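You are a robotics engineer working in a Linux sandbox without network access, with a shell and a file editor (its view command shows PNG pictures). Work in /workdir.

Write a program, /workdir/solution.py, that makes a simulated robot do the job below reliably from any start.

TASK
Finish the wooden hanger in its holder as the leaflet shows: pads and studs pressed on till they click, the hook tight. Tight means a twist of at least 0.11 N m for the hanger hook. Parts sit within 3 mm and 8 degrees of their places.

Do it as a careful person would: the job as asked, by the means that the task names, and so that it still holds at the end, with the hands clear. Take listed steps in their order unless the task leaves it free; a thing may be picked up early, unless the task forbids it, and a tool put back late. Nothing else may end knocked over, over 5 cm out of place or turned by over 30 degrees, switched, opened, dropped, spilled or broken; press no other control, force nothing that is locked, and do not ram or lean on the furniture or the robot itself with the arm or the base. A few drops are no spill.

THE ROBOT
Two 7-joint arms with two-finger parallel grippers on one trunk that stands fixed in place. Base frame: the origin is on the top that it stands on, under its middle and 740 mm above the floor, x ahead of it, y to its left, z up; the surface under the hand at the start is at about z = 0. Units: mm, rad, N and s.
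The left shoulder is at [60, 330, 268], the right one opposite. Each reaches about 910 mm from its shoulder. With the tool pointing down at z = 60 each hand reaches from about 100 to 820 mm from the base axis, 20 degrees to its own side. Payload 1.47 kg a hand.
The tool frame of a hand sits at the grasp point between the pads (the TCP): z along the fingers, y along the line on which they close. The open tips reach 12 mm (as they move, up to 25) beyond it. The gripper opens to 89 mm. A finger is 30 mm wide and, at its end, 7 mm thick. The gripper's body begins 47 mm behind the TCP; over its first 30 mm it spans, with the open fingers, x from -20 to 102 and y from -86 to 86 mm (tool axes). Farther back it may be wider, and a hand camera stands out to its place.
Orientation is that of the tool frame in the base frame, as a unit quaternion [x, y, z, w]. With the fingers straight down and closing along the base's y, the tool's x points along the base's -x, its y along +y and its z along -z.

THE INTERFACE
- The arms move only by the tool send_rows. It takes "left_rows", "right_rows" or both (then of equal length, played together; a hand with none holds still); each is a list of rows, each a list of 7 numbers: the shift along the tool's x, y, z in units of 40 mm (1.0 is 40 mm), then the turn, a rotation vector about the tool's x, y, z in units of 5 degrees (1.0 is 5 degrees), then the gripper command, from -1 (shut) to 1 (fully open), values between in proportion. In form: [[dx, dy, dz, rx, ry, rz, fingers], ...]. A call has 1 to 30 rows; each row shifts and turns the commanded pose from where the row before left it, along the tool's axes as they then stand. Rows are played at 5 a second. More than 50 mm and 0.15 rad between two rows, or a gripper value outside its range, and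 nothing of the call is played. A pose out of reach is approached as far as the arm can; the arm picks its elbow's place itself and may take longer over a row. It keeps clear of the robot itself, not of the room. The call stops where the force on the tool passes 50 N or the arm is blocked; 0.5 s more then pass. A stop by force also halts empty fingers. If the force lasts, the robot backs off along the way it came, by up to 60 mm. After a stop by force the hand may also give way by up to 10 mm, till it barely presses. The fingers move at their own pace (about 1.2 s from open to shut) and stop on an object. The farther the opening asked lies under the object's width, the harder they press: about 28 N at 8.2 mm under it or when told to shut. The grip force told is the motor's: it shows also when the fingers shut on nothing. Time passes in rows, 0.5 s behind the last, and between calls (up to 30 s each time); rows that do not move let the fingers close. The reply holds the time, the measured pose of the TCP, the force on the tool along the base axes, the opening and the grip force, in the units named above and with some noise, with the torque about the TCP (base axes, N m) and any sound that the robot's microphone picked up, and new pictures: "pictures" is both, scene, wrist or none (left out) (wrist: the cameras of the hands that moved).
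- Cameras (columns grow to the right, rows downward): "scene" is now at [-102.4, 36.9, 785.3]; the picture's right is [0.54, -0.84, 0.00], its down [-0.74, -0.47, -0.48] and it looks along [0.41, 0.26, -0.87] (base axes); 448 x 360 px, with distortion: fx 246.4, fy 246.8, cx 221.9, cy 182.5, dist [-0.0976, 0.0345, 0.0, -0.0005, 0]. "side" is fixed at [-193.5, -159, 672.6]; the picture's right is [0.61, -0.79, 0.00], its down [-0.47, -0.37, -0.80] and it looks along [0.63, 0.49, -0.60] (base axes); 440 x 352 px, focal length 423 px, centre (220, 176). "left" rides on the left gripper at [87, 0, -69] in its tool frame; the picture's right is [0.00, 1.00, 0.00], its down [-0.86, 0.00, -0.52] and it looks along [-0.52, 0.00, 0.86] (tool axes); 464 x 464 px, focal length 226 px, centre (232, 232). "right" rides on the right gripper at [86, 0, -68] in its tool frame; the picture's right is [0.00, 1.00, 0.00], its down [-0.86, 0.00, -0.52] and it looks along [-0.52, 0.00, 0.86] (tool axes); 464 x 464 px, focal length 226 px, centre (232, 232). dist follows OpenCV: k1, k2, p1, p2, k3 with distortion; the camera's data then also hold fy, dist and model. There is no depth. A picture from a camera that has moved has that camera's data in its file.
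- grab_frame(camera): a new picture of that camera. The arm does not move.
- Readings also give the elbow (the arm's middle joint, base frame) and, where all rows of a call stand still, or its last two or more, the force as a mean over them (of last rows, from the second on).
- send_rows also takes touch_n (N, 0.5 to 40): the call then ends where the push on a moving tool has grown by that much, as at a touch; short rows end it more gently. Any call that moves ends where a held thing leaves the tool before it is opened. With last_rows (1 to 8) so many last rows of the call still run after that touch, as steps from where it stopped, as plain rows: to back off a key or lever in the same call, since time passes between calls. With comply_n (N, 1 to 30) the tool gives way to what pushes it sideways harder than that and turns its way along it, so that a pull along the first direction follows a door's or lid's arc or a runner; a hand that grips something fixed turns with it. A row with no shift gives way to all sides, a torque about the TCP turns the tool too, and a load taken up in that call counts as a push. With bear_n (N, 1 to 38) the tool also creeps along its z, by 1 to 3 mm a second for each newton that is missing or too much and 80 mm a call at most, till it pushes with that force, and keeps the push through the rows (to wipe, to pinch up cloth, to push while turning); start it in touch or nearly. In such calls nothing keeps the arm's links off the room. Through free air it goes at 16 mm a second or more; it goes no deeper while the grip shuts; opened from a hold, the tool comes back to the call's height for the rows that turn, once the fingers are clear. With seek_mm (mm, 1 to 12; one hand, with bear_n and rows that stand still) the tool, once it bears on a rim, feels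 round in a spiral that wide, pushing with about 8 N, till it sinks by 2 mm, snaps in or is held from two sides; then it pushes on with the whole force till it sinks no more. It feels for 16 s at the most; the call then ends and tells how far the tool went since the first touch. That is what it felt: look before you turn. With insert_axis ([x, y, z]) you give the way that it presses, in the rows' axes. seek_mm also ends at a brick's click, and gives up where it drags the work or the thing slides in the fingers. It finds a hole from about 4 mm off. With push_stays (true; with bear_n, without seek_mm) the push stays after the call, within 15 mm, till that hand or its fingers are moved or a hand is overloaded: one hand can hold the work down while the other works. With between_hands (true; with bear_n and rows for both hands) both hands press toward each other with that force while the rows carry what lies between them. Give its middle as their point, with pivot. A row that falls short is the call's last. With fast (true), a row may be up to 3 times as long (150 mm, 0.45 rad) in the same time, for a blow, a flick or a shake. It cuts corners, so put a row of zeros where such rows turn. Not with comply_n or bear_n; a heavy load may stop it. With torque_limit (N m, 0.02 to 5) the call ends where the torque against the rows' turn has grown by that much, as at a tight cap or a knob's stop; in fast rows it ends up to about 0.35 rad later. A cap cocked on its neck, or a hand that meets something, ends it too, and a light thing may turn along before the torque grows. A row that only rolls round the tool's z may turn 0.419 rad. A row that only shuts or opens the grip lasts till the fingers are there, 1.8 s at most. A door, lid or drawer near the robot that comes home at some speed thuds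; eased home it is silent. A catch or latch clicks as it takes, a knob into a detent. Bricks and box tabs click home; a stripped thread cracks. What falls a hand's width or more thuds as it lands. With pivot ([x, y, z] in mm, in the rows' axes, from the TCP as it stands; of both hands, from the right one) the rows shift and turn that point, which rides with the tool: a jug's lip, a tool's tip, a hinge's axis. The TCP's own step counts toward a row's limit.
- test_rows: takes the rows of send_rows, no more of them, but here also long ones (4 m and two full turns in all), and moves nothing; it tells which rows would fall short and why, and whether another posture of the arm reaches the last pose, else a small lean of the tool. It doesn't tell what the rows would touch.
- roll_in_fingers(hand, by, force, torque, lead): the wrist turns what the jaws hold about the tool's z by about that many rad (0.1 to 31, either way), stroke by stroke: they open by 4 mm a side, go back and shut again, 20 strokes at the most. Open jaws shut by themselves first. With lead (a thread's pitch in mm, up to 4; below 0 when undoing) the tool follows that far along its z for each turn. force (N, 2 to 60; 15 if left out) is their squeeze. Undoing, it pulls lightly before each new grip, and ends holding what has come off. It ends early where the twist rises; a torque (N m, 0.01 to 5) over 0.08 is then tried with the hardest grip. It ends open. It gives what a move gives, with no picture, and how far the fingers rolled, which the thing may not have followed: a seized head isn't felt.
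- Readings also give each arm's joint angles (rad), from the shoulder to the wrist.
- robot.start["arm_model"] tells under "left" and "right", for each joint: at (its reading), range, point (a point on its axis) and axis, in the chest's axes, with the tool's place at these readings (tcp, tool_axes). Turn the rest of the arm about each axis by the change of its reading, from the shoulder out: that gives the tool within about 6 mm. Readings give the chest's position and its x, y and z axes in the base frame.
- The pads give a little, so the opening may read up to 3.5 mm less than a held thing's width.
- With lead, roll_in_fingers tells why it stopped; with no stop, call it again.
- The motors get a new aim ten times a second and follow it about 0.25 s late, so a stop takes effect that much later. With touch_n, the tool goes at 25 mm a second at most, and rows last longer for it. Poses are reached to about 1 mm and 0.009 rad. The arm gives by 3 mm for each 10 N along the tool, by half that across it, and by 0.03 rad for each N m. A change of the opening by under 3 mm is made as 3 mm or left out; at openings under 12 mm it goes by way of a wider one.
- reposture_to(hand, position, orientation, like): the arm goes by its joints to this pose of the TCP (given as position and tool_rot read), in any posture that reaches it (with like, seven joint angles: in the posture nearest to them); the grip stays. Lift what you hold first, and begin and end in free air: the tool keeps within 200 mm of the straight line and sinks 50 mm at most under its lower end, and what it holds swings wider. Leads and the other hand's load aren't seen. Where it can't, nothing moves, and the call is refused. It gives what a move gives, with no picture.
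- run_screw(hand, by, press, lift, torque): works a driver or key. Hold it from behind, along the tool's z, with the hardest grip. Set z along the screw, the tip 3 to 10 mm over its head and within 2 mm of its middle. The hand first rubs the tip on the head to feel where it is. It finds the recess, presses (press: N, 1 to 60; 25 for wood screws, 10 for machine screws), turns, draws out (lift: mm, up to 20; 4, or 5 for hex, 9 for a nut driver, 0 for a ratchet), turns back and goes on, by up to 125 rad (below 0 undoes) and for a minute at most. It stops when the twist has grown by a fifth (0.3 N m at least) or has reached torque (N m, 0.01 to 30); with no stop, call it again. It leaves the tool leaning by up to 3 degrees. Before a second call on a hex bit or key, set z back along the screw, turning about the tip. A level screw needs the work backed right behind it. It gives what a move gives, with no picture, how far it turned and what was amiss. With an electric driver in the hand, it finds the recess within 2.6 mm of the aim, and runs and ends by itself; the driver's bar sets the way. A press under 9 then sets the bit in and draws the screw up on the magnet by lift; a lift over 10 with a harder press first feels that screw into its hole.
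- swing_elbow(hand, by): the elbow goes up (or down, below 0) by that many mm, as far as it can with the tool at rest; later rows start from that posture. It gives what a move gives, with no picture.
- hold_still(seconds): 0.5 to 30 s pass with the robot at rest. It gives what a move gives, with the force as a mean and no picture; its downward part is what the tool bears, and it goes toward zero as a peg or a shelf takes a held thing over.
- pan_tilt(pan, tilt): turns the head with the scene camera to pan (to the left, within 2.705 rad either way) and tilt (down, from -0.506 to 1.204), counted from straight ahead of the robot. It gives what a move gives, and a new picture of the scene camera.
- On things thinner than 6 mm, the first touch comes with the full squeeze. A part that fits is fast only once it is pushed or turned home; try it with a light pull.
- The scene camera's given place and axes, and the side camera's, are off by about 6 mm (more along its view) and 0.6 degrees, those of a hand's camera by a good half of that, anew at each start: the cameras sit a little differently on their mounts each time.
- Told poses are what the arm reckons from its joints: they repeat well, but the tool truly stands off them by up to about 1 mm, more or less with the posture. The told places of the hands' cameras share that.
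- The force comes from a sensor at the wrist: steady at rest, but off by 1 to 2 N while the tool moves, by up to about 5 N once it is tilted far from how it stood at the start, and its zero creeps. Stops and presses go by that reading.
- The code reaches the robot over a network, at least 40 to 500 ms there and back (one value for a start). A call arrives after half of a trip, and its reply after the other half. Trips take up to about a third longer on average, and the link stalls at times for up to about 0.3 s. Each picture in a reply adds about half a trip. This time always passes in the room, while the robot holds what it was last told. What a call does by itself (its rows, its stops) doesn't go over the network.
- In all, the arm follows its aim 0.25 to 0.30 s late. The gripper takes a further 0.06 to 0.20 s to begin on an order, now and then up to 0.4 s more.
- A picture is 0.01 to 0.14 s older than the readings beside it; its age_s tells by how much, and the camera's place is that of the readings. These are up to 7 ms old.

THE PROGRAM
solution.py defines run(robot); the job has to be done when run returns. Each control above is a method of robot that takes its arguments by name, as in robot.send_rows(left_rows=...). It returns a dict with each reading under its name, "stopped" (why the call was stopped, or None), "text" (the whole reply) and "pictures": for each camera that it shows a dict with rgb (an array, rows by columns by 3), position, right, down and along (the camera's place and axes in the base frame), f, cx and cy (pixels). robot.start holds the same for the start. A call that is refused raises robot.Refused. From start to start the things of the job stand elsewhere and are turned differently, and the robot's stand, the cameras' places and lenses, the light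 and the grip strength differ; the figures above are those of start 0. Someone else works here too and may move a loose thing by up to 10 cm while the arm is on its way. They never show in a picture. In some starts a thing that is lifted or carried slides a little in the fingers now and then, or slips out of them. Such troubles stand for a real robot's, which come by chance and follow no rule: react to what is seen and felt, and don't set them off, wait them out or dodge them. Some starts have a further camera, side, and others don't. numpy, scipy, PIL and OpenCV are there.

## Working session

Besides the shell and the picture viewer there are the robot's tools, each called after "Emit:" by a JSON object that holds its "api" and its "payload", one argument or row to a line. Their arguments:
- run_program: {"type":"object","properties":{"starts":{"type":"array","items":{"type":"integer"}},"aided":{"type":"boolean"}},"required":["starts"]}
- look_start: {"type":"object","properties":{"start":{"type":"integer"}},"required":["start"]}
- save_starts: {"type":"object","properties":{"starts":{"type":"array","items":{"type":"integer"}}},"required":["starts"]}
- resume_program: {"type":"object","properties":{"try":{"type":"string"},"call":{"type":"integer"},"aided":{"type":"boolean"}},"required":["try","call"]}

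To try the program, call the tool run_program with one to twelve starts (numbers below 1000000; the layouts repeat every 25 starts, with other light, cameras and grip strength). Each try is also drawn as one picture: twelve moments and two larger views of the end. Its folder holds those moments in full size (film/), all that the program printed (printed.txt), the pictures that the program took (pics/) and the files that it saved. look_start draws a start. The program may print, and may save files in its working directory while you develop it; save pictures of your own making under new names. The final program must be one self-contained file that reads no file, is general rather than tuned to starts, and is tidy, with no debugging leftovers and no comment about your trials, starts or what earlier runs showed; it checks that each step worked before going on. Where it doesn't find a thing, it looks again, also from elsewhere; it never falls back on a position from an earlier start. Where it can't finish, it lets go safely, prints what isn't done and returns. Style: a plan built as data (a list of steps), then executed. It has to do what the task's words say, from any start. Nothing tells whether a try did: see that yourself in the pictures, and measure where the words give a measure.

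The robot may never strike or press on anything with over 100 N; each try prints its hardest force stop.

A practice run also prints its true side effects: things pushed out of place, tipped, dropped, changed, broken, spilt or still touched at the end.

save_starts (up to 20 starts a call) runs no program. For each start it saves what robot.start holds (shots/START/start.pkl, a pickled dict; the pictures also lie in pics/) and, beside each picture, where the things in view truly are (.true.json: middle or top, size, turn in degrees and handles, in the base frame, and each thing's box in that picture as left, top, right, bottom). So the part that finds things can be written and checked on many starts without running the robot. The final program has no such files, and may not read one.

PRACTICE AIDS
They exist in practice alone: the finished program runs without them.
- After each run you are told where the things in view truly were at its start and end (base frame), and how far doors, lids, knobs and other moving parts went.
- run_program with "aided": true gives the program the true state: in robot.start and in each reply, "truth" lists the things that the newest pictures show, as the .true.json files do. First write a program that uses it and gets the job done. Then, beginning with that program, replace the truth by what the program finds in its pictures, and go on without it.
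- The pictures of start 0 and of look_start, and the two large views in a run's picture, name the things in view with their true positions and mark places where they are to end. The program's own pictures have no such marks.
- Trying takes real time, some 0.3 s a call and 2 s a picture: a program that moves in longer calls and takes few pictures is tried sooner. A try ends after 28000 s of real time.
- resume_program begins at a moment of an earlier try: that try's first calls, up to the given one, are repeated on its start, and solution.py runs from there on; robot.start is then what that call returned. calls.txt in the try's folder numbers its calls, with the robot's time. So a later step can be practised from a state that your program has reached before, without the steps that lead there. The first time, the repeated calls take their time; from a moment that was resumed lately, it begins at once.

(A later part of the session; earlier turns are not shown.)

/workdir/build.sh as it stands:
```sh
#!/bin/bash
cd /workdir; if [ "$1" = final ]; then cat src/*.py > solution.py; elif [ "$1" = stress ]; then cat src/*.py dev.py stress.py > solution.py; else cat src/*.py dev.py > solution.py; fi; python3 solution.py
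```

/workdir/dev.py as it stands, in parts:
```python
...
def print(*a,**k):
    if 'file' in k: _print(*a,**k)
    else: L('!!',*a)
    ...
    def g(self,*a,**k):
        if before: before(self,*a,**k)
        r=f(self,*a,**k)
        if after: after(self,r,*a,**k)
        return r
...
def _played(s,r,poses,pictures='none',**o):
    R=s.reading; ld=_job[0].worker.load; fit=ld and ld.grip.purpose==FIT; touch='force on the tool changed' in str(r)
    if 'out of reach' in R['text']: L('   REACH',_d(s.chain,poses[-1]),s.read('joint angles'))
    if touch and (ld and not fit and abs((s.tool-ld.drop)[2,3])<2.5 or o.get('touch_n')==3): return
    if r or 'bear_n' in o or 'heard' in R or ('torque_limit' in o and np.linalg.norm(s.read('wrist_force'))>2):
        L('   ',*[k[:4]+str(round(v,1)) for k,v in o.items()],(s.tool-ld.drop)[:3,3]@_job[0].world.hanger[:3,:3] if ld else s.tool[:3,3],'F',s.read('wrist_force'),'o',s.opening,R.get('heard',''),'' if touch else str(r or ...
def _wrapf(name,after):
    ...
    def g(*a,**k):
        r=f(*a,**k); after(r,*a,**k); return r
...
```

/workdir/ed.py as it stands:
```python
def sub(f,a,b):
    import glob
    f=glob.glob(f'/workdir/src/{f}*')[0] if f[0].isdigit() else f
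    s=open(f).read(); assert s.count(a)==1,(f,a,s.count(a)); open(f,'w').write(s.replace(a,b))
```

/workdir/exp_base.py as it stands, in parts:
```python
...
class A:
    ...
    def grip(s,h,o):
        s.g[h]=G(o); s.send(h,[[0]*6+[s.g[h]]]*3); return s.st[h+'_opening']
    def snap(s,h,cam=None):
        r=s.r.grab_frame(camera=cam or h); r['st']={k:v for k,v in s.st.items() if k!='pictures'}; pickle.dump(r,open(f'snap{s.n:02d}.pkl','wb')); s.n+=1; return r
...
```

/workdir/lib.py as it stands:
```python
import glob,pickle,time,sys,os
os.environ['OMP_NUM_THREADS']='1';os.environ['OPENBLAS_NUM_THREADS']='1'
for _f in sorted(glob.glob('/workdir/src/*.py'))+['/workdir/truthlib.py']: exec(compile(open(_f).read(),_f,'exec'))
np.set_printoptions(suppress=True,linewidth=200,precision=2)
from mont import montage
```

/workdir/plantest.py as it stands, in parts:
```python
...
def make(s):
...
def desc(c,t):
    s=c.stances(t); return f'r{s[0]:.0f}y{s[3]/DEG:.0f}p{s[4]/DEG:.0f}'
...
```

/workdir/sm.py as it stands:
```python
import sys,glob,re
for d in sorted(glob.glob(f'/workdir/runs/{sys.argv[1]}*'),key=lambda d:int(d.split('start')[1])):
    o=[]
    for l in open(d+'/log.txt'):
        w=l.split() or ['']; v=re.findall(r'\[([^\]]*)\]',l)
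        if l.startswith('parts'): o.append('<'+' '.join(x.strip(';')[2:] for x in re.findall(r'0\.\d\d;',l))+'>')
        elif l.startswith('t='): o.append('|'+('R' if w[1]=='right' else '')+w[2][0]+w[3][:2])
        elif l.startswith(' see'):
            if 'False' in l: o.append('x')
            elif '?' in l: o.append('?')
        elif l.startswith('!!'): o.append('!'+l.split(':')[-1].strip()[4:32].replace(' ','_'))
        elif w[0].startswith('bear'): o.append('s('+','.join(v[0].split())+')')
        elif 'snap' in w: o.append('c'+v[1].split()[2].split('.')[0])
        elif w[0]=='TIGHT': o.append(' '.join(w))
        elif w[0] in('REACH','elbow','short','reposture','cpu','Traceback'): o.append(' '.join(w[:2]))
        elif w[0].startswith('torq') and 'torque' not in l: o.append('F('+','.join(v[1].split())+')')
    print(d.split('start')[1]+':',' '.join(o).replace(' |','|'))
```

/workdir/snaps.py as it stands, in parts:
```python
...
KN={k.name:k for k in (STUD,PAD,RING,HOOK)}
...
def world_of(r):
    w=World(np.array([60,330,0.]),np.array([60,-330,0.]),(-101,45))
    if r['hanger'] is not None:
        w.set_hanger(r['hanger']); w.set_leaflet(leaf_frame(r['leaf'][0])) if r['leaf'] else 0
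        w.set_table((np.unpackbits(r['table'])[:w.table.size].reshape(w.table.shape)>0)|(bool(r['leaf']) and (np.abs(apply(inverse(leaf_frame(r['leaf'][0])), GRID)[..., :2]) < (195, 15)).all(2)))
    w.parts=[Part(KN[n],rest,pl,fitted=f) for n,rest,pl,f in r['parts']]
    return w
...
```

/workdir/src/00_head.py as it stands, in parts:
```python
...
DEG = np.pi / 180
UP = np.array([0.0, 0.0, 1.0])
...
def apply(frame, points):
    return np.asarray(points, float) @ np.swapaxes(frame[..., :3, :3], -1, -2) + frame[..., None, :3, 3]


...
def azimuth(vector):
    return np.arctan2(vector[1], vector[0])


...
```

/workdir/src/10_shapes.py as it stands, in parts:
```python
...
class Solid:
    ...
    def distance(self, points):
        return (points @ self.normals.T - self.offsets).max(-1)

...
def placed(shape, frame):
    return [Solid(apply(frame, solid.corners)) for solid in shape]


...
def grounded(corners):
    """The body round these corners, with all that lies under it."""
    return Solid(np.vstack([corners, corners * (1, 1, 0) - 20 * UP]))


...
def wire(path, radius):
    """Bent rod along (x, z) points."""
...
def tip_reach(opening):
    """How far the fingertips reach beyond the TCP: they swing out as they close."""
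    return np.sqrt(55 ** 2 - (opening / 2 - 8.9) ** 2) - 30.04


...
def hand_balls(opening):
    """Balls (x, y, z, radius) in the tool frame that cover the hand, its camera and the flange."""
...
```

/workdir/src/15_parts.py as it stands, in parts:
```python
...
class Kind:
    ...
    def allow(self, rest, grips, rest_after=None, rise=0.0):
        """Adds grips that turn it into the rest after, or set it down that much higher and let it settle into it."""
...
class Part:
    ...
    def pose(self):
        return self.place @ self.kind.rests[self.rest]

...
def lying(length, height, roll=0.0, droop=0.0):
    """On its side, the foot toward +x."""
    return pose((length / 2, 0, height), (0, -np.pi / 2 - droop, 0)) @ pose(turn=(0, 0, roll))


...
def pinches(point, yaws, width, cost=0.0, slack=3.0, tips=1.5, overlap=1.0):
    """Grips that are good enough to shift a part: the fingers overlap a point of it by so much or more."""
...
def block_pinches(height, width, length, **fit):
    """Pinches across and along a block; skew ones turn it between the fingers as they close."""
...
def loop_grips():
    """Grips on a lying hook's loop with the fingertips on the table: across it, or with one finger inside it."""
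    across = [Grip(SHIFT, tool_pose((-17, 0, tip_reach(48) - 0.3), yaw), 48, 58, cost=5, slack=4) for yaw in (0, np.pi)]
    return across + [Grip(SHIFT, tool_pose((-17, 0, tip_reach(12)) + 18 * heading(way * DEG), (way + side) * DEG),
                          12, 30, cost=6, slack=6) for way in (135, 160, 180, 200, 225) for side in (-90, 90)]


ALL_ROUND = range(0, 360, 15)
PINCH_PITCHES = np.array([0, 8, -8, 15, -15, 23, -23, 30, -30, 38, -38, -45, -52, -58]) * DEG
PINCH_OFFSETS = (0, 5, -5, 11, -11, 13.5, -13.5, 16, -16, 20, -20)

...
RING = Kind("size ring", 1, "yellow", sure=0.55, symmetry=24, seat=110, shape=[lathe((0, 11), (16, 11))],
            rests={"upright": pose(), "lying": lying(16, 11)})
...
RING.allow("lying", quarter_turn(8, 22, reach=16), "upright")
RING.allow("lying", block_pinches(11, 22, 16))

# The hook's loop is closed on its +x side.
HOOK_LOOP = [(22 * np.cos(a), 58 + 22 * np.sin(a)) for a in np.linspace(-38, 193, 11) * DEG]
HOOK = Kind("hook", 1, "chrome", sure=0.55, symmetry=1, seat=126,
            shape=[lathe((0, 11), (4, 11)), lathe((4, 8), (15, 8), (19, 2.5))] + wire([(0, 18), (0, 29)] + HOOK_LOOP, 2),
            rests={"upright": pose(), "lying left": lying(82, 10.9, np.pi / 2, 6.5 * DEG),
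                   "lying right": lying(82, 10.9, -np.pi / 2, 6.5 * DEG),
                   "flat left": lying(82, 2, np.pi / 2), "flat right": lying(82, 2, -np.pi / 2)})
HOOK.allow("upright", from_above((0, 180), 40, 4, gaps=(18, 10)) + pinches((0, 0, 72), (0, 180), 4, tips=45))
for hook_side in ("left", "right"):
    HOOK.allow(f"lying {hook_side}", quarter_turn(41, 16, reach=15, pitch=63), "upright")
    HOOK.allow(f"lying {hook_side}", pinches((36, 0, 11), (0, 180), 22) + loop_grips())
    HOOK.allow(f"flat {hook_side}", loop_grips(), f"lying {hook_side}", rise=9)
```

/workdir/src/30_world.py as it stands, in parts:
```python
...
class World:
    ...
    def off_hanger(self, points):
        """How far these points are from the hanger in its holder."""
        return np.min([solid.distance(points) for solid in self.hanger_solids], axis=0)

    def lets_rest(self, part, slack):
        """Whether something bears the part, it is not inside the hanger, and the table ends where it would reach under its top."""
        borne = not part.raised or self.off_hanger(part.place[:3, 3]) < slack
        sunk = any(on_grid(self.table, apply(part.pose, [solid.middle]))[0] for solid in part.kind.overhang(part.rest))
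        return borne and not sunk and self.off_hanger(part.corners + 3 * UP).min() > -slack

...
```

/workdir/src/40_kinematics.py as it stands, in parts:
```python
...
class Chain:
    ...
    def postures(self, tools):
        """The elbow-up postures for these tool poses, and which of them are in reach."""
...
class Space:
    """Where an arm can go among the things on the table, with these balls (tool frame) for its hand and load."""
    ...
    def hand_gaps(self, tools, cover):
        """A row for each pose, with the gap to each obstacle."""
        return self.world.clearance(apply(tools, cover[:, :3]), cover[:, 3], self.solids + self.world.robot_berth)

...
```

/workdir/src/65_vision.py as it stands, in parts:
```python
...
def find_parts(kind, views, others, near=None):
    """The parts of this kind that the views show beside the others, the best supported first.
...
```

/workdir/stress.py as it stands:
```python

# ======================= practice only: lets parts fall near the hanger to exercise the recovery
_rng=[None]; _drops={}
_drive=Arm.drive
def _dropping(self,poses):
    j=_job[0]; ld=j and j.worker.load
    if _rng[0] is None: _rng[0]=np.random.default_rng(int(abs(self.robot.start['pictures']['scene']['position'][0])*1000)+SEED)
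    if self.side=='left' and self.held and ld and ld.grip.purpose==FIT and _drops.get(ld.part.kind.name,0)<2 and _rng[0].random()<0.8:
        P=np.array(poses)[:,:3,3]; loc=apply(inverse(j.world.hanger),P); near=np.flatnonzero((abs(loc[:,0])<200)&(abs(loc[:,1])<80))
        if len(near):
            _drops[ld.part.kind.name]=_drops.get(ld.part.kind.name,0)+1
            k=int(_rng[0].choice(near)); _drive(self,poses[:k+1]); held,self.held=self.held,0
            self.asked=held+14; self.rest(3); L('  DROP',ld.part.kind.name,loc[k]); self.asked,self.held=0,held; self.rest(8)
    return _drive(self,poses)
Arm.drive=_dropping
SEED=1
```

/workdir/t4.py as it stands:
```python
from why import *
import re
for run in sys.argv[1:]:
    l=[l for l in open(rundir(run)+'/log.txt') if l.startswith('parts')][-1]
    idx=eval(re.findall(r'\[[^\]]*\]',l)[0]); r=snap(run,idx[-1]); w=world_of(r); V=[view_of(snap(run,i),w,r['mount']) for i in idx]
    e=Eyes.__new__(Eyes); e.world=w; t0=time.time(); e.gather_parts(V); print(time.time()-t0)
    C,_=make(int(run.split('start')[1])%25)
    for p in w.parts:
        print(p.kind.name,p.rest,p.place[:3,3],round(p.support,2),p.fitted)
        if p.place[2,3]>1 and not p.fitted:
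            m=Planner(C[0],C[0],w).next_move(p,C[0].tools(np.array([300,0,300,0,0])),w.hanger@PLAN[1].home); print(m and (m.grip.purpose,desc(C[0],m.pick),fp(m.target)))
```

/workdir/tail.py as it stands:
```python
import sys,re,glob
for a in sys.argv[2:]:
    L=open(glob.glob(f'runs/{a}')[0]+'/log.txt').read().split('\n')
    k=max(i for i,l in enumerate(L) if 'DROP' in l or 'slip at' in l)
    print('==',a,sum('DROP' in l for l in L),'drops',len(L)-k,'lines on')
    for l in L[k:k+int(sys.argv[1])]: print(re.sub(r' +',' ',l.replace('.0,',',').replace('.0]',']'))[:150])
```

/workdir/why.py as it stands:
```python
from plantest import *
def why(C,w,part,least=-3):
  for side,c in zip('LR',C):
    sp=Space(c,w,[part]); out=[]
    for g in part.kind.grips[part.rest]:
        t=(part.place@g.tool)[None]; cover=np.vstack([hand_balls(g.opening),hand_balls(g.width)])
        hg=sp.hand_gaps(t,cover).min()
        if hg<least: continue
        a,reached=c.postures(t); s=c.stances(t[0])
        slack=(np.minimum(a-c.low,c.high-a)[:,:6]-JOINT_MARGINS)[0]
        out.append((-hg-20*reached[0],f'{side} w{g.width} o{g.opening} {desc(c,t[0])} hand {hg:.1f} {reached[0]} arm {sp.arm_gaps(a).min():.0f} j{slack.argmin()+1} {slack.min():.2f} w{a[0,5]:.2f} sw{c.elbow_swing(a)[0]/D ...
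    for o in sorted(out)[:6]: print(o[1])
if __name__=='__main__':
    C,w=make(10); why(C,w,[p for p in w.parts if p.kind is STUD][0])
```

View /workdir/v/a.png

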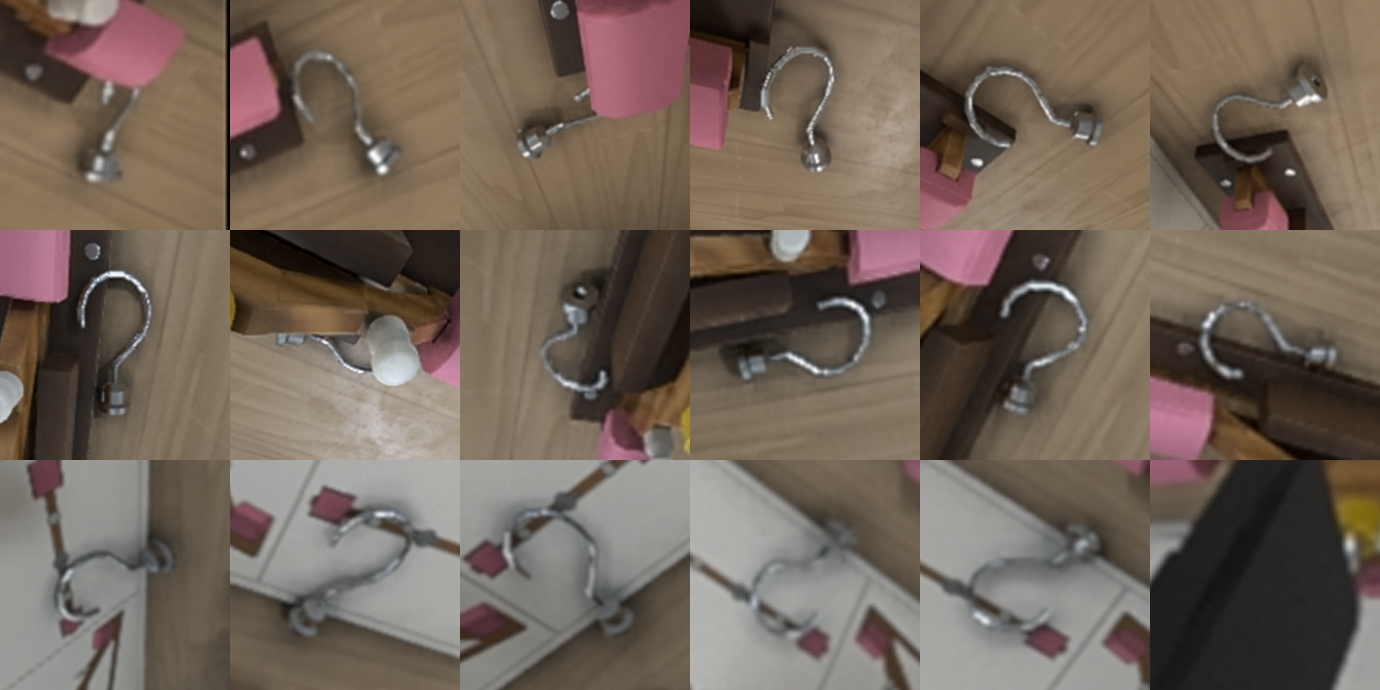

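```bash
cd /workdir && cat > e.py <<'E'
from ed import sub
sub('15','''

ALL_ROUND =''','''

def wire_pinches(rest):
    """Pinches on a lying hook's wire, where the open fingers miss the rest of it."""
    path = apply(HOOK.rests[rest], [(x, 0, z) for x, z in HOOK_WIRE])
    shape, grips = placed(HOOK.shape, HOOK.rests[rest]), []
    for start, end in zip(path, path[1:]):
        point, yaw = (start + end) / 2, azimuth(end - start) / DEG
        grips += pinches(point, (yaw, yaw + 180), 8, cost=7, slack=6, tips=max(point[2] - 6, 0))
    tips = np.array([apply(grip.tool, [(x, side * (grip.opening / 2 + y), tip_reach(grip.opening))
                                       for x in range(-15, 16, 5) for side in (-1, 1) for y in (0, 7)]) for grip in grips])
    gaps = np.min([grounded(solid.corners).distance(tips).min(1) for solid in shape], axis=0)
    return [grip for grip, gap in zip(grips, gaps) if gap > 2]


ALL_ROUND =''')
sub('15','''HOOK_LOOP = [(22 * np.cos(a), 58''','''HOOK_WIRE = [(0, 18), (0, 29)] + [(22 * np.cos(a), 58''')
sub('15','wire([(0, 18), (0, 29)] + HOOK_LOOP, 2)','wire(HOOK_WIRE, 2)')
sub('15','''            rests={"upright": pose(), "lying left": lying(82, 10.9, np.pi / 2, 6.5 * DEG),
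                   "lying right": lying(82, 10.9, -np.pi / 2, 6.5 * DEG),
                   "flat left": lying(82, 2, np.pi / 2), "flat right": lying(82, 2, -np.pi / 2)})
''','''            rests={"upright": pose()} | {
                f"{way} {side}": lying(82, height, roll * DEG, droop * DEG) for side, roll in (("left", 90), ("right", -90))
                for way, height, droop in (("lying", 10.9, 6.5), ("flat", 2, 0), ("propped", 11, -2))})
''')
sub('15','''    HOOK.allow(f"lying {hook_side}", pinches((36, 0, 11), (0, 180), 22) + loop_grips())
''','''    HOOK.allow(f"lying {hook_side}", NUT_PINCHES + loop_grips() + wire_pinches(f"lying {hook_side}"))
    HOOK.allow(f"propped {hook_side}", NUT_PINCHES + wire_pinches(f"propped {hook_side}"), f"lying {hook_side}", rise=0.5)
''')
sub('15','''for hook_side in ("left", "right"):
''','''NUT_PINCHES = pinches((36, 0, 11), (0, 180), 22)
for hook_side in ("left", "right"):
''')
sub('15','''# The hook's loop is closed on its +x side.
''','''# The hook's loop is closed on its +x side. It lies flat with its nut past the table's edge, or propped on the holder.
''')
sub('30','''        borne = not part.raised or self.off_hanger(part.place[:3, 3]) < slack
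''','''        gap = self.off_hanger(part.corners + 3 * UP).min()
        borne = gap < slack if "propped" in part.rest else not part.raised or self.off_hanger(part.place[:3, 3]) < slack
''')
sub('30','not sunk and self.off_hanger(part.corners + 3 * UP).min() > -slack','not sunk and gap > -slack')
sub('15','block_pinches(11, 22, 16))','block_pinches(11, 22, 16) + pinches((0, 0, 11), (90, 270), 16, cost=2, overlap=-6))')
E
python3 e.py; sed -i 's/if p.place\[2,3\]>1 and not p.fitted:/if not p.fitted:/; s/^        print(p.kind.name/        p.fitted or print(p.kind.name/' t4.py; time python3 -c "
from snaps import *
for k in KN.values(): print(k.name,{r:len(g) for r,g in k.grips.items()})"; python3 t4.py 034_start50 034_start51 034_start55 034_start52
```

```text
stud {'upright': 3024, 'lying': 3074, 'inverted': 4944}
pad {'upright': 9092, 'on end': 9090, 'on side': 9090, 'inverted': 9092}
size ring {'upright': 3360, 'lying': 4944}
hook {'upright': 432, 'lying left': 914, 'propped left': 1179, 'flat left': 12, 'lying right': 914, 'propped right': 1179, 'flat right': 12}
11.126412868499756
hook propped left [375.08  20.47   0.  ] 0.59 False
(2, 'r426y66p-0', array([275.,  55.,  90.]))
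9.145627498626709
hook propped left [360.84 172.13   0.  ] 0.66 False
(2, 'r330y-59p-0', array([275., 160.,  90.]))
11.473037481307983
size ring lying [132.94 348.1    0.  ] 0.84 False
None
hook lying right [379.33  19.44  -0.  ] 0.79 False
(1, 'r451y56p-63', array([345., -15., -90.]))
53.72009348869324
pad upright [273.52 334.53   0.  ] 0.95 False
(2, 'r218y4p15', array([345., 370.,  30.]))
pad upright [328.29 239.24   0.  ] 0.93 False
(0, 'r283y81p-0', array([ 421.05,  225.11, -103.78]))
size ring upright [247.79 515.76   0.  ] 0.86 False
(0, 'r264y0p-0', array([ 421.05,  225.11, -148.78]))
stud lying [413.44 188.14  50.  ] 0.84 False
(2, 'r381y-82p-0', array([380.,  90.,  45.]))
hook lying right [238.13 244.92  -0.  ] 0.81 False
(2, 'r234y-5p8', array([275., 125.,  45.]))
real	0m2.605s
user	0m2.510s
sys	0m0.088s
```

```bash
cd /workdir && cat > e.py <<'E'
from ed import sub
sub('70','''        """A part like this one that the views show beside the other parts, near a point or round about; or None."""
        found = find_parts(part.kind, views, [other for other in self.world.parts if other is not part], near)
        least = part.kind.sure * (0.9 if len(views) == 1 else 1)
        return next((seen for seen in found if seen.support > least and np.linalg.norm(seen.middle - part.middle) < 250), None)
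''','''        """A part like this one that the views show beside the other parts, near a point or round about; or None.

        Less support is asked of a single view, and of a part at the holder, which may lie askew.
        """
        for seen in find_parts(part.kind, views, [other for other in self.world.parts if other is not part], near):
            lenient = len(views) == 1 or self.world.off_hanger(seen.corners).min() < 3
            if seen.support > part.kind.sure * (0.88 if lenient else 1) and np.linalg.norm(seen.middle - part.middle) < 250:
                return seen
        return None
''')
E
python3 e.py; cat > t6.py <<'E'
from mc2 import *
r=snap('034_start55',189); w=world_of(r); C,_=make(5); p=[p for p in w.parts if p.kind is RING][0]; place=p.place
for c in C:
    sp=Space(c,w,[p]); out=[]; gs=[g for g in p.kind.grips[p.rest]]
    for wd,op in {(g.width,g.opening) for g in gs}:
        al=[g for g in gs if (g.width,g.opening)==(wd,op)]; T=place@np.array([g.tool for g in al]); cover=np.vstack([hand_balls(op),hand_balls(wd)])
        G=sp.hand_gaps(T,cover)
        for j in np.argsort(-G.min(1))[:3]:
            sol=(sp.solids+w.robot_berth+[None])[G[j].argmin()]
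            b=cover[(sol.distance(apply(T[j],cover[:,:3]))-cover[:,3]).argmin()].round() if sol else None
            out.append((-G[j].min(),f'   w{wd} o{op} {desc(c,T[j])} gap {G[j].min():.1f} solid {G[j].argmin()} ball {b} {c.postures(T[j][None])}'))
    for o in sorted(out)[:5]: print(o[1])
E
python3 t6.py
```

```text
   w16 o34 r99y-8p38 gap -9.8 solid 24 ball [-14.  12.  23.   4.] (array([[-0.18, -0.18,  0.08,  2.97, -0.03,  1.02, -0.04]]), array([ True]))
   w16 o24 r99y-8p38 gap -10.2 solid 24 ball [-14.  16.  23.   4.] (array([[-0.18, -0.18,  0.08,  2.97, -0.03,  1.02, -0.04]]), array([ True]))
   w16 o34 r99y172p-52 gap -10.8 solid 24 ball [ 14. -12.  23.   4.] (array([[-1.98, -0.33,  1.98,  2.77,  0.26,  1.19,  2.84]]), array([ True]))
   w16 o34 r96y-9p30 gap -10.9 solid 24 ball [-14.  12.  23.   4.] (array([[-0.17, -0.39,  0.07,  3.09, -0.01,  0.96, -0.06]]), array([ True]))
   w16 o24 r99y172p-52 gap -11.1 solid 24 ball [ 14. -16.  23.   4.] (array([[-1.98, -0.33,  1.98,  2.77,  0.26,  1.19,  2.84]]), array([ True]))
   w16 o34 r685y-79p38 gap -9.8 solid 24 ball [-14.  12.  23.   4.] (array([[1.21, 1.47, 0.05, 0.32, 0.55, 1.62, 1.13]]), array([False]))
   w16 o24 r685y-79p38 gap -10.2 solid 24 ball [-14.  16.  23.   4.] (array([[1.21, 1.47, 0.05, 0.32, 0.55, 1.62, 1.13]]), array([False]))
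   w16 o34 r686y101p-52 gap -10.8 solid 24 ball [ 14. -12.  23.   4.] (array([[ 1.13,  1.68,  0.13,  0.04,  0.67,  1.79, -1.98]]), array([False]))
   w16 o34 r685y-80p30 gap -10.9 solid 24 ball [-14.  12.  23.   4.] (array([[ 1.28,  1.27, -0.03,  0.65,  0.52,  1.44,  1.1 ]]), array([ True]))
   w16 o24 r686y101p-52 gap -11.1 solid 24 ball [ 14. -16.  23.   4.] (array([[ 1.13,  1.68,  0.13,  0.04,  0.67,  1.79, -1.98]]), array([False]))
```

```bash
cd /workdir && python3 - <<'E'
from ed import sub
sub('15',' + pinches((0, 0, 11), (90, 270), 16, cost=2, overlap=-6))',')')
sub('stress.py','SEED=1','SEED=2')
sub('dev.py',".split('):')[-1][:16])",".split('):')[-1][:16],'FORCESTOP'*('passed its limit' in str(r)))")
sub('sm.py',"        elif w[0].startswith('bear')","        elif 'FORCESTOP' in l: o.append('FORCESTOP')\n        elif w[0].startswith('bear')")
sub('sm.py',"""    print(d.split('start')[1]+':',' '.join(o).replace(' |','|'))""","""    t=' '.join(o).replace(' |','|').replace('part_slipped_out_of_the_fing','SLIP').replace('reposture left','rp')
    if len(sys.argv)>2:
        t=re.sub(r'<[\\d ]*>','<>',t); t=re.sub(r'_is_not_where\\w*','?',t); t=re.sub(r'!d_no_\\w*','!NO',t); t=re.sub(r'_does_not_lie\\w*','~',t); t=re.sub(r' [sF]\\([^)]*\\)| rp','',t); t=t.replace(' x','x').replace(' ?','?').replace('!he_hanger_is_finished.','OK')
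    print(d.split('start')[1]+':',t)""")
E
./build.sh stress; (python3 plantest.py 0 1 2 3 4 5 6 7 8 9 10 11 12 > p1.txt & python3 plantest.py 13 14 15 16 17 18 19 20 21 22 23 24 > p2.txt; wait; cat p1.txt p2.txt | grep "(\|NO")
```

```text
7 stud(r354y-5p-0w28e0.4)>345,125 T stud>345,55 T pad>345,335 pad>275,160 hook>345,230 T 9
9 stud>275,90 T stud>310,160 T pad>310,195 pad(r118y27p30w42e0.3)>310,195 T hook>310,160 T 7
10 Rstud(r149y6p-0w29e0.4)>345,230 T stud>240,125 T pad(r119y-106p-52w36e0.3)>345,195 pad>-145,510 hook>345,195 T 15
14 stud(r364y-35p-8w21e0.4)>275,475 T T T 2
16 stud(r326y-12p-0w16e0.2)>415,125 T stud>240,125 T pad>310,230 pad>170,90 hook>310,125 T 7
24 T stud>135,580 T pad>205,545 pad>310,265 hook(r301y-141p8w22e0.2)>170,580 T 6
```

Emit:
{"api": "run_program", "payload": {
  "starts": [56,57,58,59,60,61,62,63],
  "aided": true
}}

```text
start 56: the program ran to its end; ended at 4387 s after 1620 calls; force stops 0; side effects: none; picture: runs/035_start56/film.png
truly, at the start (base frame, mm): size ring middle [357.0, 301.0, 8.0], turned 165.0 degrees; shoulder pad middle [307.0, 686.0, 15.0], turned -161.0 degrees; strap stud middle [151.0, 605.0, 8.0], turned 130.0 degrees; shoulder pad middle [381.0, 245.0, 15.0], turned 112.0 degrees; strap stud middle [211.0, 641.0, 8.0], turned 96.0 degrees; hanger hook middle [363.0, 537.0, 7.0], turned -178.0 degrees; small blue t-shirt middle [417.0, -29.0, 24.0], its own corners (two of the hem, then the upper outer ends) [[401.0, -6.0, 2.0], [360.0, 39.0, 3.0], [381.0, 48.0, 4.0], [472.0, -75.0, 1.0]], the middle of its top edge [427.0, 91.0, 2.0], 26% lying open
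truly, at the end (base frame, mm): size ring middle [418.0, 501.0, 118.0], turned -85.0 degrees; shoulder pad middle [423.0, 625.0, 53.0], turned 89.0 degrees; strap stud middle [417.0, 434.0, 91.0], turned -93.0 degrees; shoulder pad middle [417.0, 377.0, 53.0], turned -92.0 degrees; strap stud middle [421.0, 568.0, 91.0], turned 55.0 degrees; hanger hook middle [401.0, 458.0, 55.0], turned -159.0 degrees; folded orange t-shirt middle [381.0, -370.0, 30.0], turned -90.0 degrees; folded white t-shirt middle [388.0, -376.0, 10.0], turned -93.0 degrees; cedar block middle [172.0, -579.0, 9.0], turned -99.0 degrees; wool soap middle [62.0, -576.0, 10.0], turned -85.0 degrees

start 57: the program ran to its end; ended at 2925 s after 1385 calls; force stops 0; side effects: none; picture: runs/035_start57/film.png
truly, at the start (base frame, mm): size ring middle [280.0, 299.0, 8.0], turned 162.0 degrees; shoulder pad middle [211.0, 188.0, 15.0], turned -2.0 degrees; strap stud middle [417.0, 252.0, 8.0], turned -122.0 degrees; shoulder pad middle [231.0, 316.0, 15.0], turned -2.0 degrees; strap stud middle [363.0, 52.0, 8.0], turned 34.0 degrees; hanger hook middle [332.0, 439.0, 7.0], turned -27.0 degrees; small wooden hanger middle [467.0, 259.0, 75.0], turned -102.0 degrees; hanger leaflet middle [610.0, 101.0, 133.0], turned -112.0 degrees; small blue t-shirt middle [367.0, -261.0, 24.0], its own corners (two of the hem, then the upper outer ends) [[354.0, -235.0, 2.0], [323.0, -183.0, 3.0], [345.0, -179.0, 4.0], [412.0, -316.0, 1.0]], the middle of its top edge [399.0, -145.0, 2.0], 26% lying open
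truly, at the end (base frame, mm): size ring middle [467.0, 258.0, 118.0], turned -136.0 degrees; shoulder pad middle [440.0, 137.0, 53.0], turned -102.0 degrees; strap stud middle [482.0, 324.0, 91.0], turned 62.0 degrees; shoulder pad middle [494.0, 379.0, 53.0], turned -103.0 degrees; strap stud middle [453.0, 193.0, 91.0], turned -130.0 degrees; hanger hook middle [467.0, 258.0, 167.0], turned -102.0 degrees; folded orange t-shirt middle [268.0, -589.0, 30.0], turned -101.0 degrees; small blue t-shirt middle [367.0, -261.0, 24.0], its own corners (two of the hem, then the upper outer ends) [[354.0, -235.0, 2.0], [323.0, -183.0, 3.0], [345.0, -179.0, 4.0], [412.0, -316.0, 1.0]], the middle of its top edge [399.0, -145.0, 2.0], 26% lying open; folded white t-shirt middle [273.0, -597.0, 10.0], turned -104.0 degrees

start 58: the program ran to its end; ended at 3611 s after 1383 calls; force stops 0; side effects: none; picture: runs/035_start58/film.png
truly, at the start (base frame, mm): size ring middle [333.0, 240.0, 8.0], turned -45.0 degrees; shoulder pad middle [358.0, 358.0, 15.0], turned -30.0 degrees; strap stud middle [238.0, 377.0, 8.0], turned -76.0 degrees; shoulder pad middle [254.0, 227.0, 15.0], turned 138.0 degrees; strap stud middle [236.0, 85.0, 8.0], turned -44.0 degrees; hanger hook middle [415.0, 447.0, 7.0], turned 46.0 degrees; small wooden hanger middle [424.0, 227.0, 75.0], turned -104.0 degrees; hanger leaflet middle [601.0, 180.0, 133.0], turned -92.0 degrees
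truly, at the end (base frame, mm): size ring middle [423.0, 227.0, 118.0], turned -89.0 degrees; shoulder pad middle [454.0, 347.0, 53.0], turned 76.0 degrees; strap stud middle [440.0, 292.0, 91.0], turned 132.0 degrees; shoulder pad middle [393.0, 107.0, 53.0], turned 76.0 degrees; strap stud middle [407.0, 162.0, 91.0], turned -23.0 degrees; hanger hook middle [481.0, 215.0, 10.0], turned 3.0 degrees; small blue t-shirt middle [306.0, -288.0, 24.0], its own corners (two of the hem, then the upper outer ends) [[294.0, -263.0, 2.0], [264.0, -209.0, 3.0], [287.0, -206.0, 4.0], [349.0, -345.0, 1.0]], the middle of its top edge [342.0, -174.0, 2.0], 26% lying open; folded orange t-shirt middle [196.0, -613.0, 30.0], turned -103.0 degrees; folded white t-shirt middle [201.0, -621.0, 10.0], turned -105.0 degrees

start 59: the program ran to its end; ended at 4019 s after 2167 calls; force stops 0; side effects: none; picture: runs/035_start59/film.png
truly, at the start (base frame, mm): size ring middle [252.0, 451.0, 8.0], turned 138.0 degrees; shoulder pad middle [227.0, 328.0, 15.0], turned 7.0 degrees; strap stud middle [201.0, 398.0, 8.0], turned -20.0 degrees; shoulder pad middle [149.0, 295.0, 15.0], turned -86.0 degrees; strap stud middle [236.0, 177.0, 8.0], turned -74.0 degrees; hanger hook middle [163.0, 548.0, 7.0], turned -129.0 degrees; folded orange t-shirt middle [384.0, -463.0, 30.0], turned -85.0 degrees; folded white t-shirt middle [391.0, -469.0, 10.0], turned -88.0 degrees; small blue t-shirt middle [391.0, -120.0, 24.0], its own corners (two of the hem, then the upper outer ends) [[373.0, -99.0, 2.0], [328.0, -57.0, 3.0], [349.0, -47.0, 4.0], [450.0, -161.0, 1.0]], the middle of its top edge [391.0, 0.0, 2.0], 26% lying open
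truly, at the end (base frame, mm): size ring middle [350.0, 407.0, 118.0], turned -140.0 degrees; shoulder pad middle [343.0, 532.0, 53.0], turned 93.0 degrees; strap stud middle [346.0, 475.0, 91.0], turned 90.0 degrees; shoulder pad middle [357.0, 284.0, 53.0], turned -86.0 degrees; strap stud middle [354.0, 341.0, 91.0], turned 35.0 degrees; hanger hook middle [393.0, 321.0, 31.0], turned 74.0 degrees; folded orange t-shirt middle [384.0, -463.0, 30.0], turned -85.0 degrees; folded white t-shirt middle [391.0, -469.0, 10.0], turned -88.0 degrees; cedar block middle [193.0, -689.0, 9.0], turned -95.0 degrees; small blue t-shirt middle [391.0, -120.0, 24.0], its own corners (two of the hem, then the upper outer ends) [[373.0, -99.0, 2.0], [328.0, -57.0, 3.0], [349.0, -47.0, 4.0], [450.0, -161.0, 1.0]], the middle of its top edge [391.0, 0.0, 2.0], 26% lying open

start 60: the program ran to its end; ended at 2472 s after 1334 calls; force stops 0; side effects: none; picture: runs/035_start60/film.png
truly, at the start (base frame, mm): size ring middle [35.0, 553.0, 8.0], turned -137.0 degrees; shoulder pad middle [5.0, 470.0, 15.0], turned -92.0 degrees; strap stud middle [219.0, 350.0, 8.0], turned 42.0 degrees; shoulder pad middle [150.0, 399.0, 15.0], turned -57.0 degrees; strap stud middle [219.0, 202.0, 8.0], turned -154.0 degrees; hanger hook middle [100.0, 625.0, 2.0], turned 1.0 degrees; small blue t-shirt middle [388.0, -74.0, 24.0], its own corners (two of the hem, then the upper outer ends) [[365.0, -57.0, 2.0], [314.0, -25.0, 3.0], [331.0, -11.0, 4.0], [453.0, -103.0, 1.0]], the middle of its top edge [364.0, 43.0, 2.0], 26% lying open
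truly, at the end (base frame, mm): size ring middle [245.0, 435.0, 118.0], turned -93.0 degrees; shoulder pad middle [214.0, 556.0, 53.0], turned -76.0 degrees; strap stud middle [228.0, 500.0, 91.0], turned 69.0 degrees; shoulder pad middle [275.0, 315.0, 53.0], turned -75.0 degrees; strap stud middle [261.0, 370.0, 91.0], turned -109.0 degrees; hanger hook middle [245.0, 435.0, 167.0], turned -75.0 degrees; folded orange t-shirt middle [447.0, -412.0, 30.0], turned -74.0 degrees; folded white t-shirt middle [455.0, -417.0, 10.0], turned -77.0 degrees; cedar block middle [303.0, -670.0, 9.0], turned -84.0 degrees; wool soap middle [197.0, -698.0, 10.0], turned -70.0 degrees

start 61: the program ran to its end; ended at 1661 s after 922 calls; force stops 0; side effects: none; picture: runs/035_start61/film.png
truly, at the start (base frame, mm): size ring middle [392.0, 345.0, 8.0], turned 76.0 degrees; shoulder pad middle [439.0, 27.0, 15.0], turned -16.0 degrees; strap stud middle [367.0, 83.0, 8.0], turned 69.0 degrees; shoulder pad middle [175.0, 122.0, 15.0], turned 129.0 degrees; strap stud middle [284.0, 154.0, 8.0], turned 89.0 degrees; hanger hook middle [318.0, 346.0, 7.0], turned -146.0 degrees; small wooden hanger middle [460.0, 233.0, 75.0], turned -101.0 degrees; hanger leaflet middle [634.0, 92.0, 133.0], turned -105.0 degrees
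truly, at the end (base frame, mm): size ring middle [460.0, 233.0, 118.0], turned 38.0 degrees; shoulder pad middle [484.0, 354.0, 53.0], turned 78.0 degrees; strap stud middle [447.0, 167.0, 91.0], turned -36.0 degrees; shoulder pad middle [436.0, 111.0, 53.0], turned 79.0 degrees; strap stud middle [473.0, 298.0, 91.0], turned 139.0 degrees; hanger hook middle [460.0, 232.0, 167.0], turned -102.0 degrees; small blue t-shirt middle [371.0, -288.0, 24.0], its own corners (two of the hem, then the upper outer ends) [[358.0, -264.0, 2.0], [325.0, -212.0, 3.0], [347.0, -207.0, 4.0], [417.0, -343.0, 1.0]], the middle of its top edge [400.0, -172.0, 2.0], 26% lying open; folded orange t-shirt middle [279.0, -619.0, 30.0], turned -100.0 degrees; folded white t-shirt middle [285.0, -627.0, 10.0], turned -102.0 degrees

start 62: the program ran to its end; ended at 4168 s after 1913 calls; force stops 0; side effects: hg ring on the floor; picture: runs/035_start62/film.png
truly, at the start (base frame, mm): size ring middle [283.0, 339.0, 8.0], turned -1.0 degrees; shoulder pad middle [256.0, 273.0, 15.0], turned 74.0 degrees; strap stud middle [242.0, 144.0, 8.0], turned -118.0 degrees; shoulder pad middle [283.0, 434.0, 15.0], turned -36.0 degrees; strap stud middle [197.0, 393.0, 8.0], turned 42.0 degrees; hanger hook middle [155.0, 209.0, 7.0], turned 132.0 degrees; hanger leaflet middle [543.0, 141.0, 133.0], turned -96.0 degrees; small wooden hanger middle [365.0, 281.0, 75.0], turned -98.0 degrees; small blue t-shirt middle [300.0, -244.0, 24.0], its own corners (two of the hem, then the upper outer ends) [[286.0, -220.0, 2.0], [251.0, -170.0, 3.0], [273.0, -164.0, 4.0], [349.0, -296.0, 1.0]], the middle of its top edge [324.0, -127.0, 2.0], 26% lying open
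truly, at the end (base frame, mm): size ring middle [-1576.0, -1000.0, -730.0], turned 122.0 degrees; shoulder pad middle [347.0, 159.0, 53.0], turned -98.0 degrees; strap stud middle [355.0, 215.0, 91.0], turned 62.0 degrees; shoulder pad middle [383.0, 404.0, 53.0], turned 81.0 degrees; strap stud middle [374.0, 348.0, 91.0], turned 3.0 degrees; hanger hook middle [155.0, 209.0, 7.0], turned 132.0 degrees; folded orange t-shirt middle [224.0, -579.0, 30.0], turned -97.0 degrees; small blue t-shirt middle [300.0, -244.0, 24.0], its own corners (two of the hem, then the upper outer ends) [[286.0, -220.0, 2.0], [251.0, -170.0, 3.0], [273.0, -164.0, 4.0], [349.0, -296.0, 1.0]], the middle of its top edge [324.0, -127.0, 2.0], 26% lying open; folded white t-shirt middle [230.0, -586.0, 10.0], turned -100.0 degrees

start 63: the program ran to its end; ended at 2735 s after 1286 calls; force stops 0; side effects: hg pad1 on the floor; picture: runs/035_start63/film.png
truly, at the start (base frame, mm): size ring middle [442.0, 96.0, 8.0], turned 15.0 degrees; shoulder pad middle [187.0, 501.0, 15.0], turned -121.0 degrees; strap stud middle [348.0, 324.0, 8.0], turned -71.0 degrees; shoulder pad middle [259.0, 279.0, 15.0], turned 175.0 degrees; strap stud middle [188.0, 355.0, 8.0], turned -62.0 degrees; hanger hook middle [296.0, 413.0, 7.0], turned 18.0 degrees; hanger leaflet middle [615.0, 297.0, 133.0], turned -95.0 degrees; small wooden hanger middle [423.0, 332.0, 75.0], turned -93.0 degrees; small blue t-shirt middle [408.0, -197.0, 24.0], its own corners (two of the hem, then the upper outer ends) [[391.0, -174.0, 2.0], [352.0, -127.0, 3.0], [373.0, -119.0, 4.0], [461.0, -244.0, 1.0]], the middle of its top edge [421.0, -77.0, 2.0], 26% lying open
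truly, at the end (base frame, mm):
```

```bash
cd /workdir && cp solution.py /tmp/solution_stress.py && ./build.sh && python3 sm.py 035 c | sed 's/\( <> !NO\)\{3,\}/ <>!NO.../g; s/\( !NO\)\{3,\}/ !NO.../g' | cut -c1-800
```

```text
56: <>|Sst|Tst|Fst c16|Tst|Fst !SLIPxxxx !stud? <>x|Sst|Tst elbow 55>15|Fst c23|Fpa !SLIPx|Spa|Fpa c23|Fpa !SLIPxxx|Tpa|Tpa|Fpa c26|Fsi !SLIPxx|Ssi|Tsi|Fsi !SLIPxxx|Fsi|Sho|Tho|Fho !SLIPxx|Sho|Tho|Fho !SLIPxx?xxxx !hook? <> !NOxxxx??x?x?xxx !hook? <>xx !NO?x??xxx !hook? <>|Sho !hook~xxxx?x !hook? <>|Sho !fingers_closed_to_0.0_mm_on_x?|Sho !fingers_closed_to_0.0_mm_on_xxxxx !hook? <> !NO <> !NO <>xxxxx?|Sho !hook~x?xxxxx !hook? <> !NO <> !NO <>xxxxxxxxxx !hook? <> !NO !d_not_screw_the_hook_tight !w_the_hook_tight cpu 1924
57: <>|Sst|Tst|Fst !SLIPxx?|Tst|Tst|Fst !SLIP|Tst|Fst c28|Sst|Tst|Fst c23|Spa|Fpa !SLIPxx|Tpa|Tpa|Fpa !SLIP|Fpa c21|Spa|Fpa !SLIP|Spa|Tpa|Tpa|Fpa c30|Fsi !SLIPxx|Tsi|Fsi !SLIPxx|Ssi|Fsi|Sho|Tho|Fho !SLIP|Sho|Tho !SLIPxxx|Sho|Tho|Fho !SLIP|Sho|Sho|Tho|Fho !SLIP|Tho|Fho TIGHT True 0.25 -0.4 OK cpu 445
58: <>|Sstx !stud~xxx?|Sst?|Tstx|Fst !SLIPxx|Sst !SLIPxx?|Sst|Tst|Fst !SLIPxx|Sst|Tstx|Fst c24?|Sst|Tst short left short left short left short left short left short left short left short left|Fst c16|Fpa !SLIPxx|Spa|Tpa|Tpa|Fpa c29|Fpa !SLIPxx|Spa|Fpa c25|Fsi !SLIPxxx|Ssi !SLIPxx|Fsi !SLIPxx|Ssi !size_ring~|Ssix|Fsi|Sho|Tho|Fho !SLIPx|Tho|Fho !SLIPxxxx !hook? <>xx !NO !NOxx !NO !NOxx !NO?x?x?xxx !hook? <>xx !NO !NOxx !NO !NOxx !NO !NOxxxxxxxxxx !hook? <>xx !NO !NOxx !NO !NOx !NO !d_not_screw_the_hook_tight !w_the_hook_tight cpu 1067
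59: <>|Sst !SLIPxxx??|Tst?|Tst|Fst !SLIPxxxx !stud?|Sst|Tst|Fst !SLIPxxx?|Tst elbow 73>21 !SLIPxxx|Sst|Tst|Fst c16 <>|Sst|Tst|Fst c19|Spa|Fpa !SLIPxx|Spa|Tpa|Fpa !SLIPxx|Spa !SLIP|Spa !SLIPxx|Spa|Tpa|Tpa|Fpa c26|Spa short left short left short left short left short left short left short left short left short left short left short left short left short left short left short left short left !lear_way_for_the_arm|Spa short left short left short left short left short left short left short left short left short left short left short left short left short left short left short left short left !lear_way_for_the_arm|Spa? !pad~|Spa !pad~|Spa short left short left short left short left short left short left short left short left !lear_way_for_the_arm|Spa !lear_way_for_the_arm|Spa REACH r112b-19z87y1
60: <>x|RSst reposture right|Tst|Fst !SLIPxxxx !stud?|Sst|Tst !fingers_met_something_on_thex|Sst|Tst|Fst !SLIPxxx|Sst|Tst|Fst c18 <>|Tst|Fst c16|Spa|Fpa !SLIPxxxx|Spa !pad~|Spa|Fpa !SLIPxxxx !pad?|Spa|Fpa c31 <>x|Spa|Tpa|Tpa|Fpa short left short left short left short left short left short left short left short left short left short left short left short left short left short left short left short left !lear_way_for_the_arm|Fpa c18|Fsi !SLIPxx|Ssi|Tsi|Fsi !SLIPxx|Ssi|Tsi|Fsi|Sho|Tho|Fho TIGHT True 0.23 0.1 OK cpu 359
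61: <>|Tst|Fst c17|Tst|Fst c14|Fpa !SLIPxx|Spa|Tpa|Tpa|Fpa !SLIP|Spa|Tpa|Tpa|Fpa c30|Fpa c21|Fsi !SLIPxx|Fsi !SLIPxx|Ssi|Tsi|Fsi !SLIPx|Tsi|Fsi|Tho !hook~x|Tho elbow 72>56 elbow 62>37|Fho !SLIP|Sho|Tho|Fho TIGHT True 0.24 -1.9 OK cpu 264
62: <>|Sst !SLIPxx|Sst !fingers_closed_to_0.0_mm_on_xx|Sst|Tst !SLIPxx|Sst|Tst|Fst !SLIPxxxx !stud?|Sst|Tst|Fst !SLIPxxx|Sst !stud~?|Sst|Fst c10 <>|Sst !SLIPxx|Sst|Tst|Fst c16|Fpa !SLIP|Spa|Tpa|Tpa|Fpa !SLIPxx|Spa|Tpa|Tpa !SLIPxx|Spa|Tpa !SLIPxx|Tpa|Tpa|Fpa c16|Spa !SLIPxx|Tpa REACH r232b-19z82y-50p-60 !arm_did_not_get_there_(None)|Spa|Tpa|Tpa|Fpa c19|Fsi !SLIP|Ssi|Tsi|Fsi !SLIPxxxx !size_ring? <>!NO... !d_not_slip_the_size_ring_ove !_the_size_ring_over_the_post cpu 733
63: <>|Sst|Tst|Fst c22|Sst|Tst|Fst c16|Spa|Fpa !SLIPxx|Spa|Tpa|Fpa !SLIPxxxx !pad?|Spa|Fpa c30 <>!NO... !d_not_press_on_the_right_pad !s_on_the_right_pad;_slip_the cpu 1550
```

```bash
cd /workdir && python3 tail.py 12 035_start56 035_start58 035_start59; for s in 62 63; do echo == $s; grep -n "DROP\|slip at" runs/035_start$s/log.txt | tail -3; done; grep -c DROP runs/035_*/log.txt | tr '\n' ' '; sed -n 1,400p runs/035_start63/log.txt | grep -n "DROP pad" -B3 -A8 | sed 's/  */ /g; s/\.0,/,/g' | cut -c1-140 | tail -14
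```

```text
== 035_start56 7 drops 120 lines on
 slip at [420.2 500.8 246.1] r398b25z246y-107p0
 see [116] False blind ([417, 464, 78], -160, 63)
 see [117] False blind ([417, 464, 78], -160, 63)
 see [117] True hook lying right [380.5 348. 77.7] 0.51 ? ([417, 464, 78], -160, 63)
 see [118] False blind ([417, 464, 78], -160, 63)
 see [119] False blind ([417, 464, 78], -160, 63)
 see [119] False hook lying right [380.5 348. 77.7] 0.51 ? ([417, 464, 78], -160, 63)
 see [120] False hook lying right [380.5 348. 77.7] 0.51 ? ([417, 464, 78], -160, 63)
!! screw the hook tight: the hook is not where it was
parts [121, 122, 123, 124, 125, 126, 127] hook lying left [ 418. 466. -136.] 0.51;
 see [128, 129] True hook propped right [404. 408.8 107.1] 0.51 ([417, 464, 78], -160, 63)
!! screw the hook tight: found no hook that the fingers can get at
== 035_start58 8 drops 85 lines on
 slip at [423. 208.5 239.1] r383b-18z239y84p-0
 see [139] False blind ([481, 215, 10], 3, 91)
 see [140] False blind ([481, 215, 10], 3, 91)
 see [140] False hook upright [403.2 153.2 0. ] 0.81 ([481, 215, 10], 3, 91)
 see [141] False hook upright [403.2 153.2 0. ] 0.81 ([481, 215, 10], 3, 91)
!! screw the hook tight: the hook is not where it was
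parts [142, 143, 144, 145, 146, 147, 148] hook propped left [479. 215. -81.] 0.62;
 see [150] False blind ([481, 215, 10], 3, 91)
 see [151] False blind ([481, 215, 10], 3, 91)
 see [149, 152] True hook lying left [481.2 212.7 -84.2] 0.59 ([481, 215, 10], 3, 91)
!! screw the hook tight: found no hook that the fingers can get at
 see [152, 153] True hook lying left [481. 213.4 -85.3] 0.58 ([481, 215, 10], 3, 91)
== 035_start59 5 drops 110 lines on
 slip at [367.7 378.8 230.1] r312b9z230y-79p0
 see [152] False blind ([393, 321, 31], 74, 137)
 see [153] False blind ([393, 321, 31], 74, 137)
 see [153] False hook upright [375. 314.2 0. ] 0.83 ([393, 321, 31], 74, 137)
 see [154] True hook lying left [416.6 282.6 104.1] 0.52 ([393, 321, 31], 74, 137)
 see [155] False blind ([393, 321, 31], 74, 137)
 see [156] False blind ([393, 321, 31], 74, 137)
 see [156] False hook lying left [416.6 282.6 104.1] 0.52 ([393, 321, 31], 74, 137)
 see [157] False hook lying left [416.6 282.6 104.1] 0.52 ([393, 321, 31], 74, 137)
!! screw the hook tight: the hook is not where it was
parts [158, 159, 160, 161, 162, 163, 164]
!! screw the hook tight: found no hook that the fingers can get at
== 62
199:  slip at [307.2 284.8 117.7] r252b-10z118y47p0
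209:  DROP size ring [ 21.4  -2.  182.9]
211:  slip at [358.5 260.2 182.6] r307b-13z183y-82p-0
== 63
39:  slip at [389.3 441.7 124.2] r348b19z124y68p-0
53:  DROP pad [-124.    -0.   125.2]
55:  slip at [430.6 456.3 123.8] r392b19z124y68p-0
runs/035_start56/log.txt:7 runs/035_start57/log.txt:8 runs/035_start58/log.txt:8 runs/035_start59/log.txt:5 runs/035_start60/log.txt:6 runs/035_start61/log.txt:3 runs/035_start62/log.txt:5 runs/035_start63/log.txt:2 45- see [39, 40, 41] True pad on end [350.2 480.3 100.6] 0.89 ([350, 481, 21.0], -87, 90)
--
50-t=630.5 left FIT pad r323b-39z32y99p-0 w 36 56 -> r391b19z70y68p-0 [429.7 455.8 87.2]
51- see [45, 46, 47] True pad upright [310.3 124.9 59.4] 0.92 ([311, 126, 15.0], 60, 0)
52- [-0.5 0.8 53.6] F [ 0.1 0.1 -0.4] o 50.4 thud 
53: DROP pad [-124. -0. 125.2]
54-!! press on the left pad: the part slipped out of the fingers
55- slip at [430.6 456.3 123.8] r392b19z124y68p-0
56- see [48] False blind 
57- see [49] False blind 
58- see [49] False pad upright [400.5 373.4 0. ] 0.92 
59- see [50] False pad upright [400.5 373.4 0. ] 0.92 
60-!! press on the left pad: the pad is not where it was
61- see [51, 52] True pad upright [184.5 502. 59.1] 0.91 
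```

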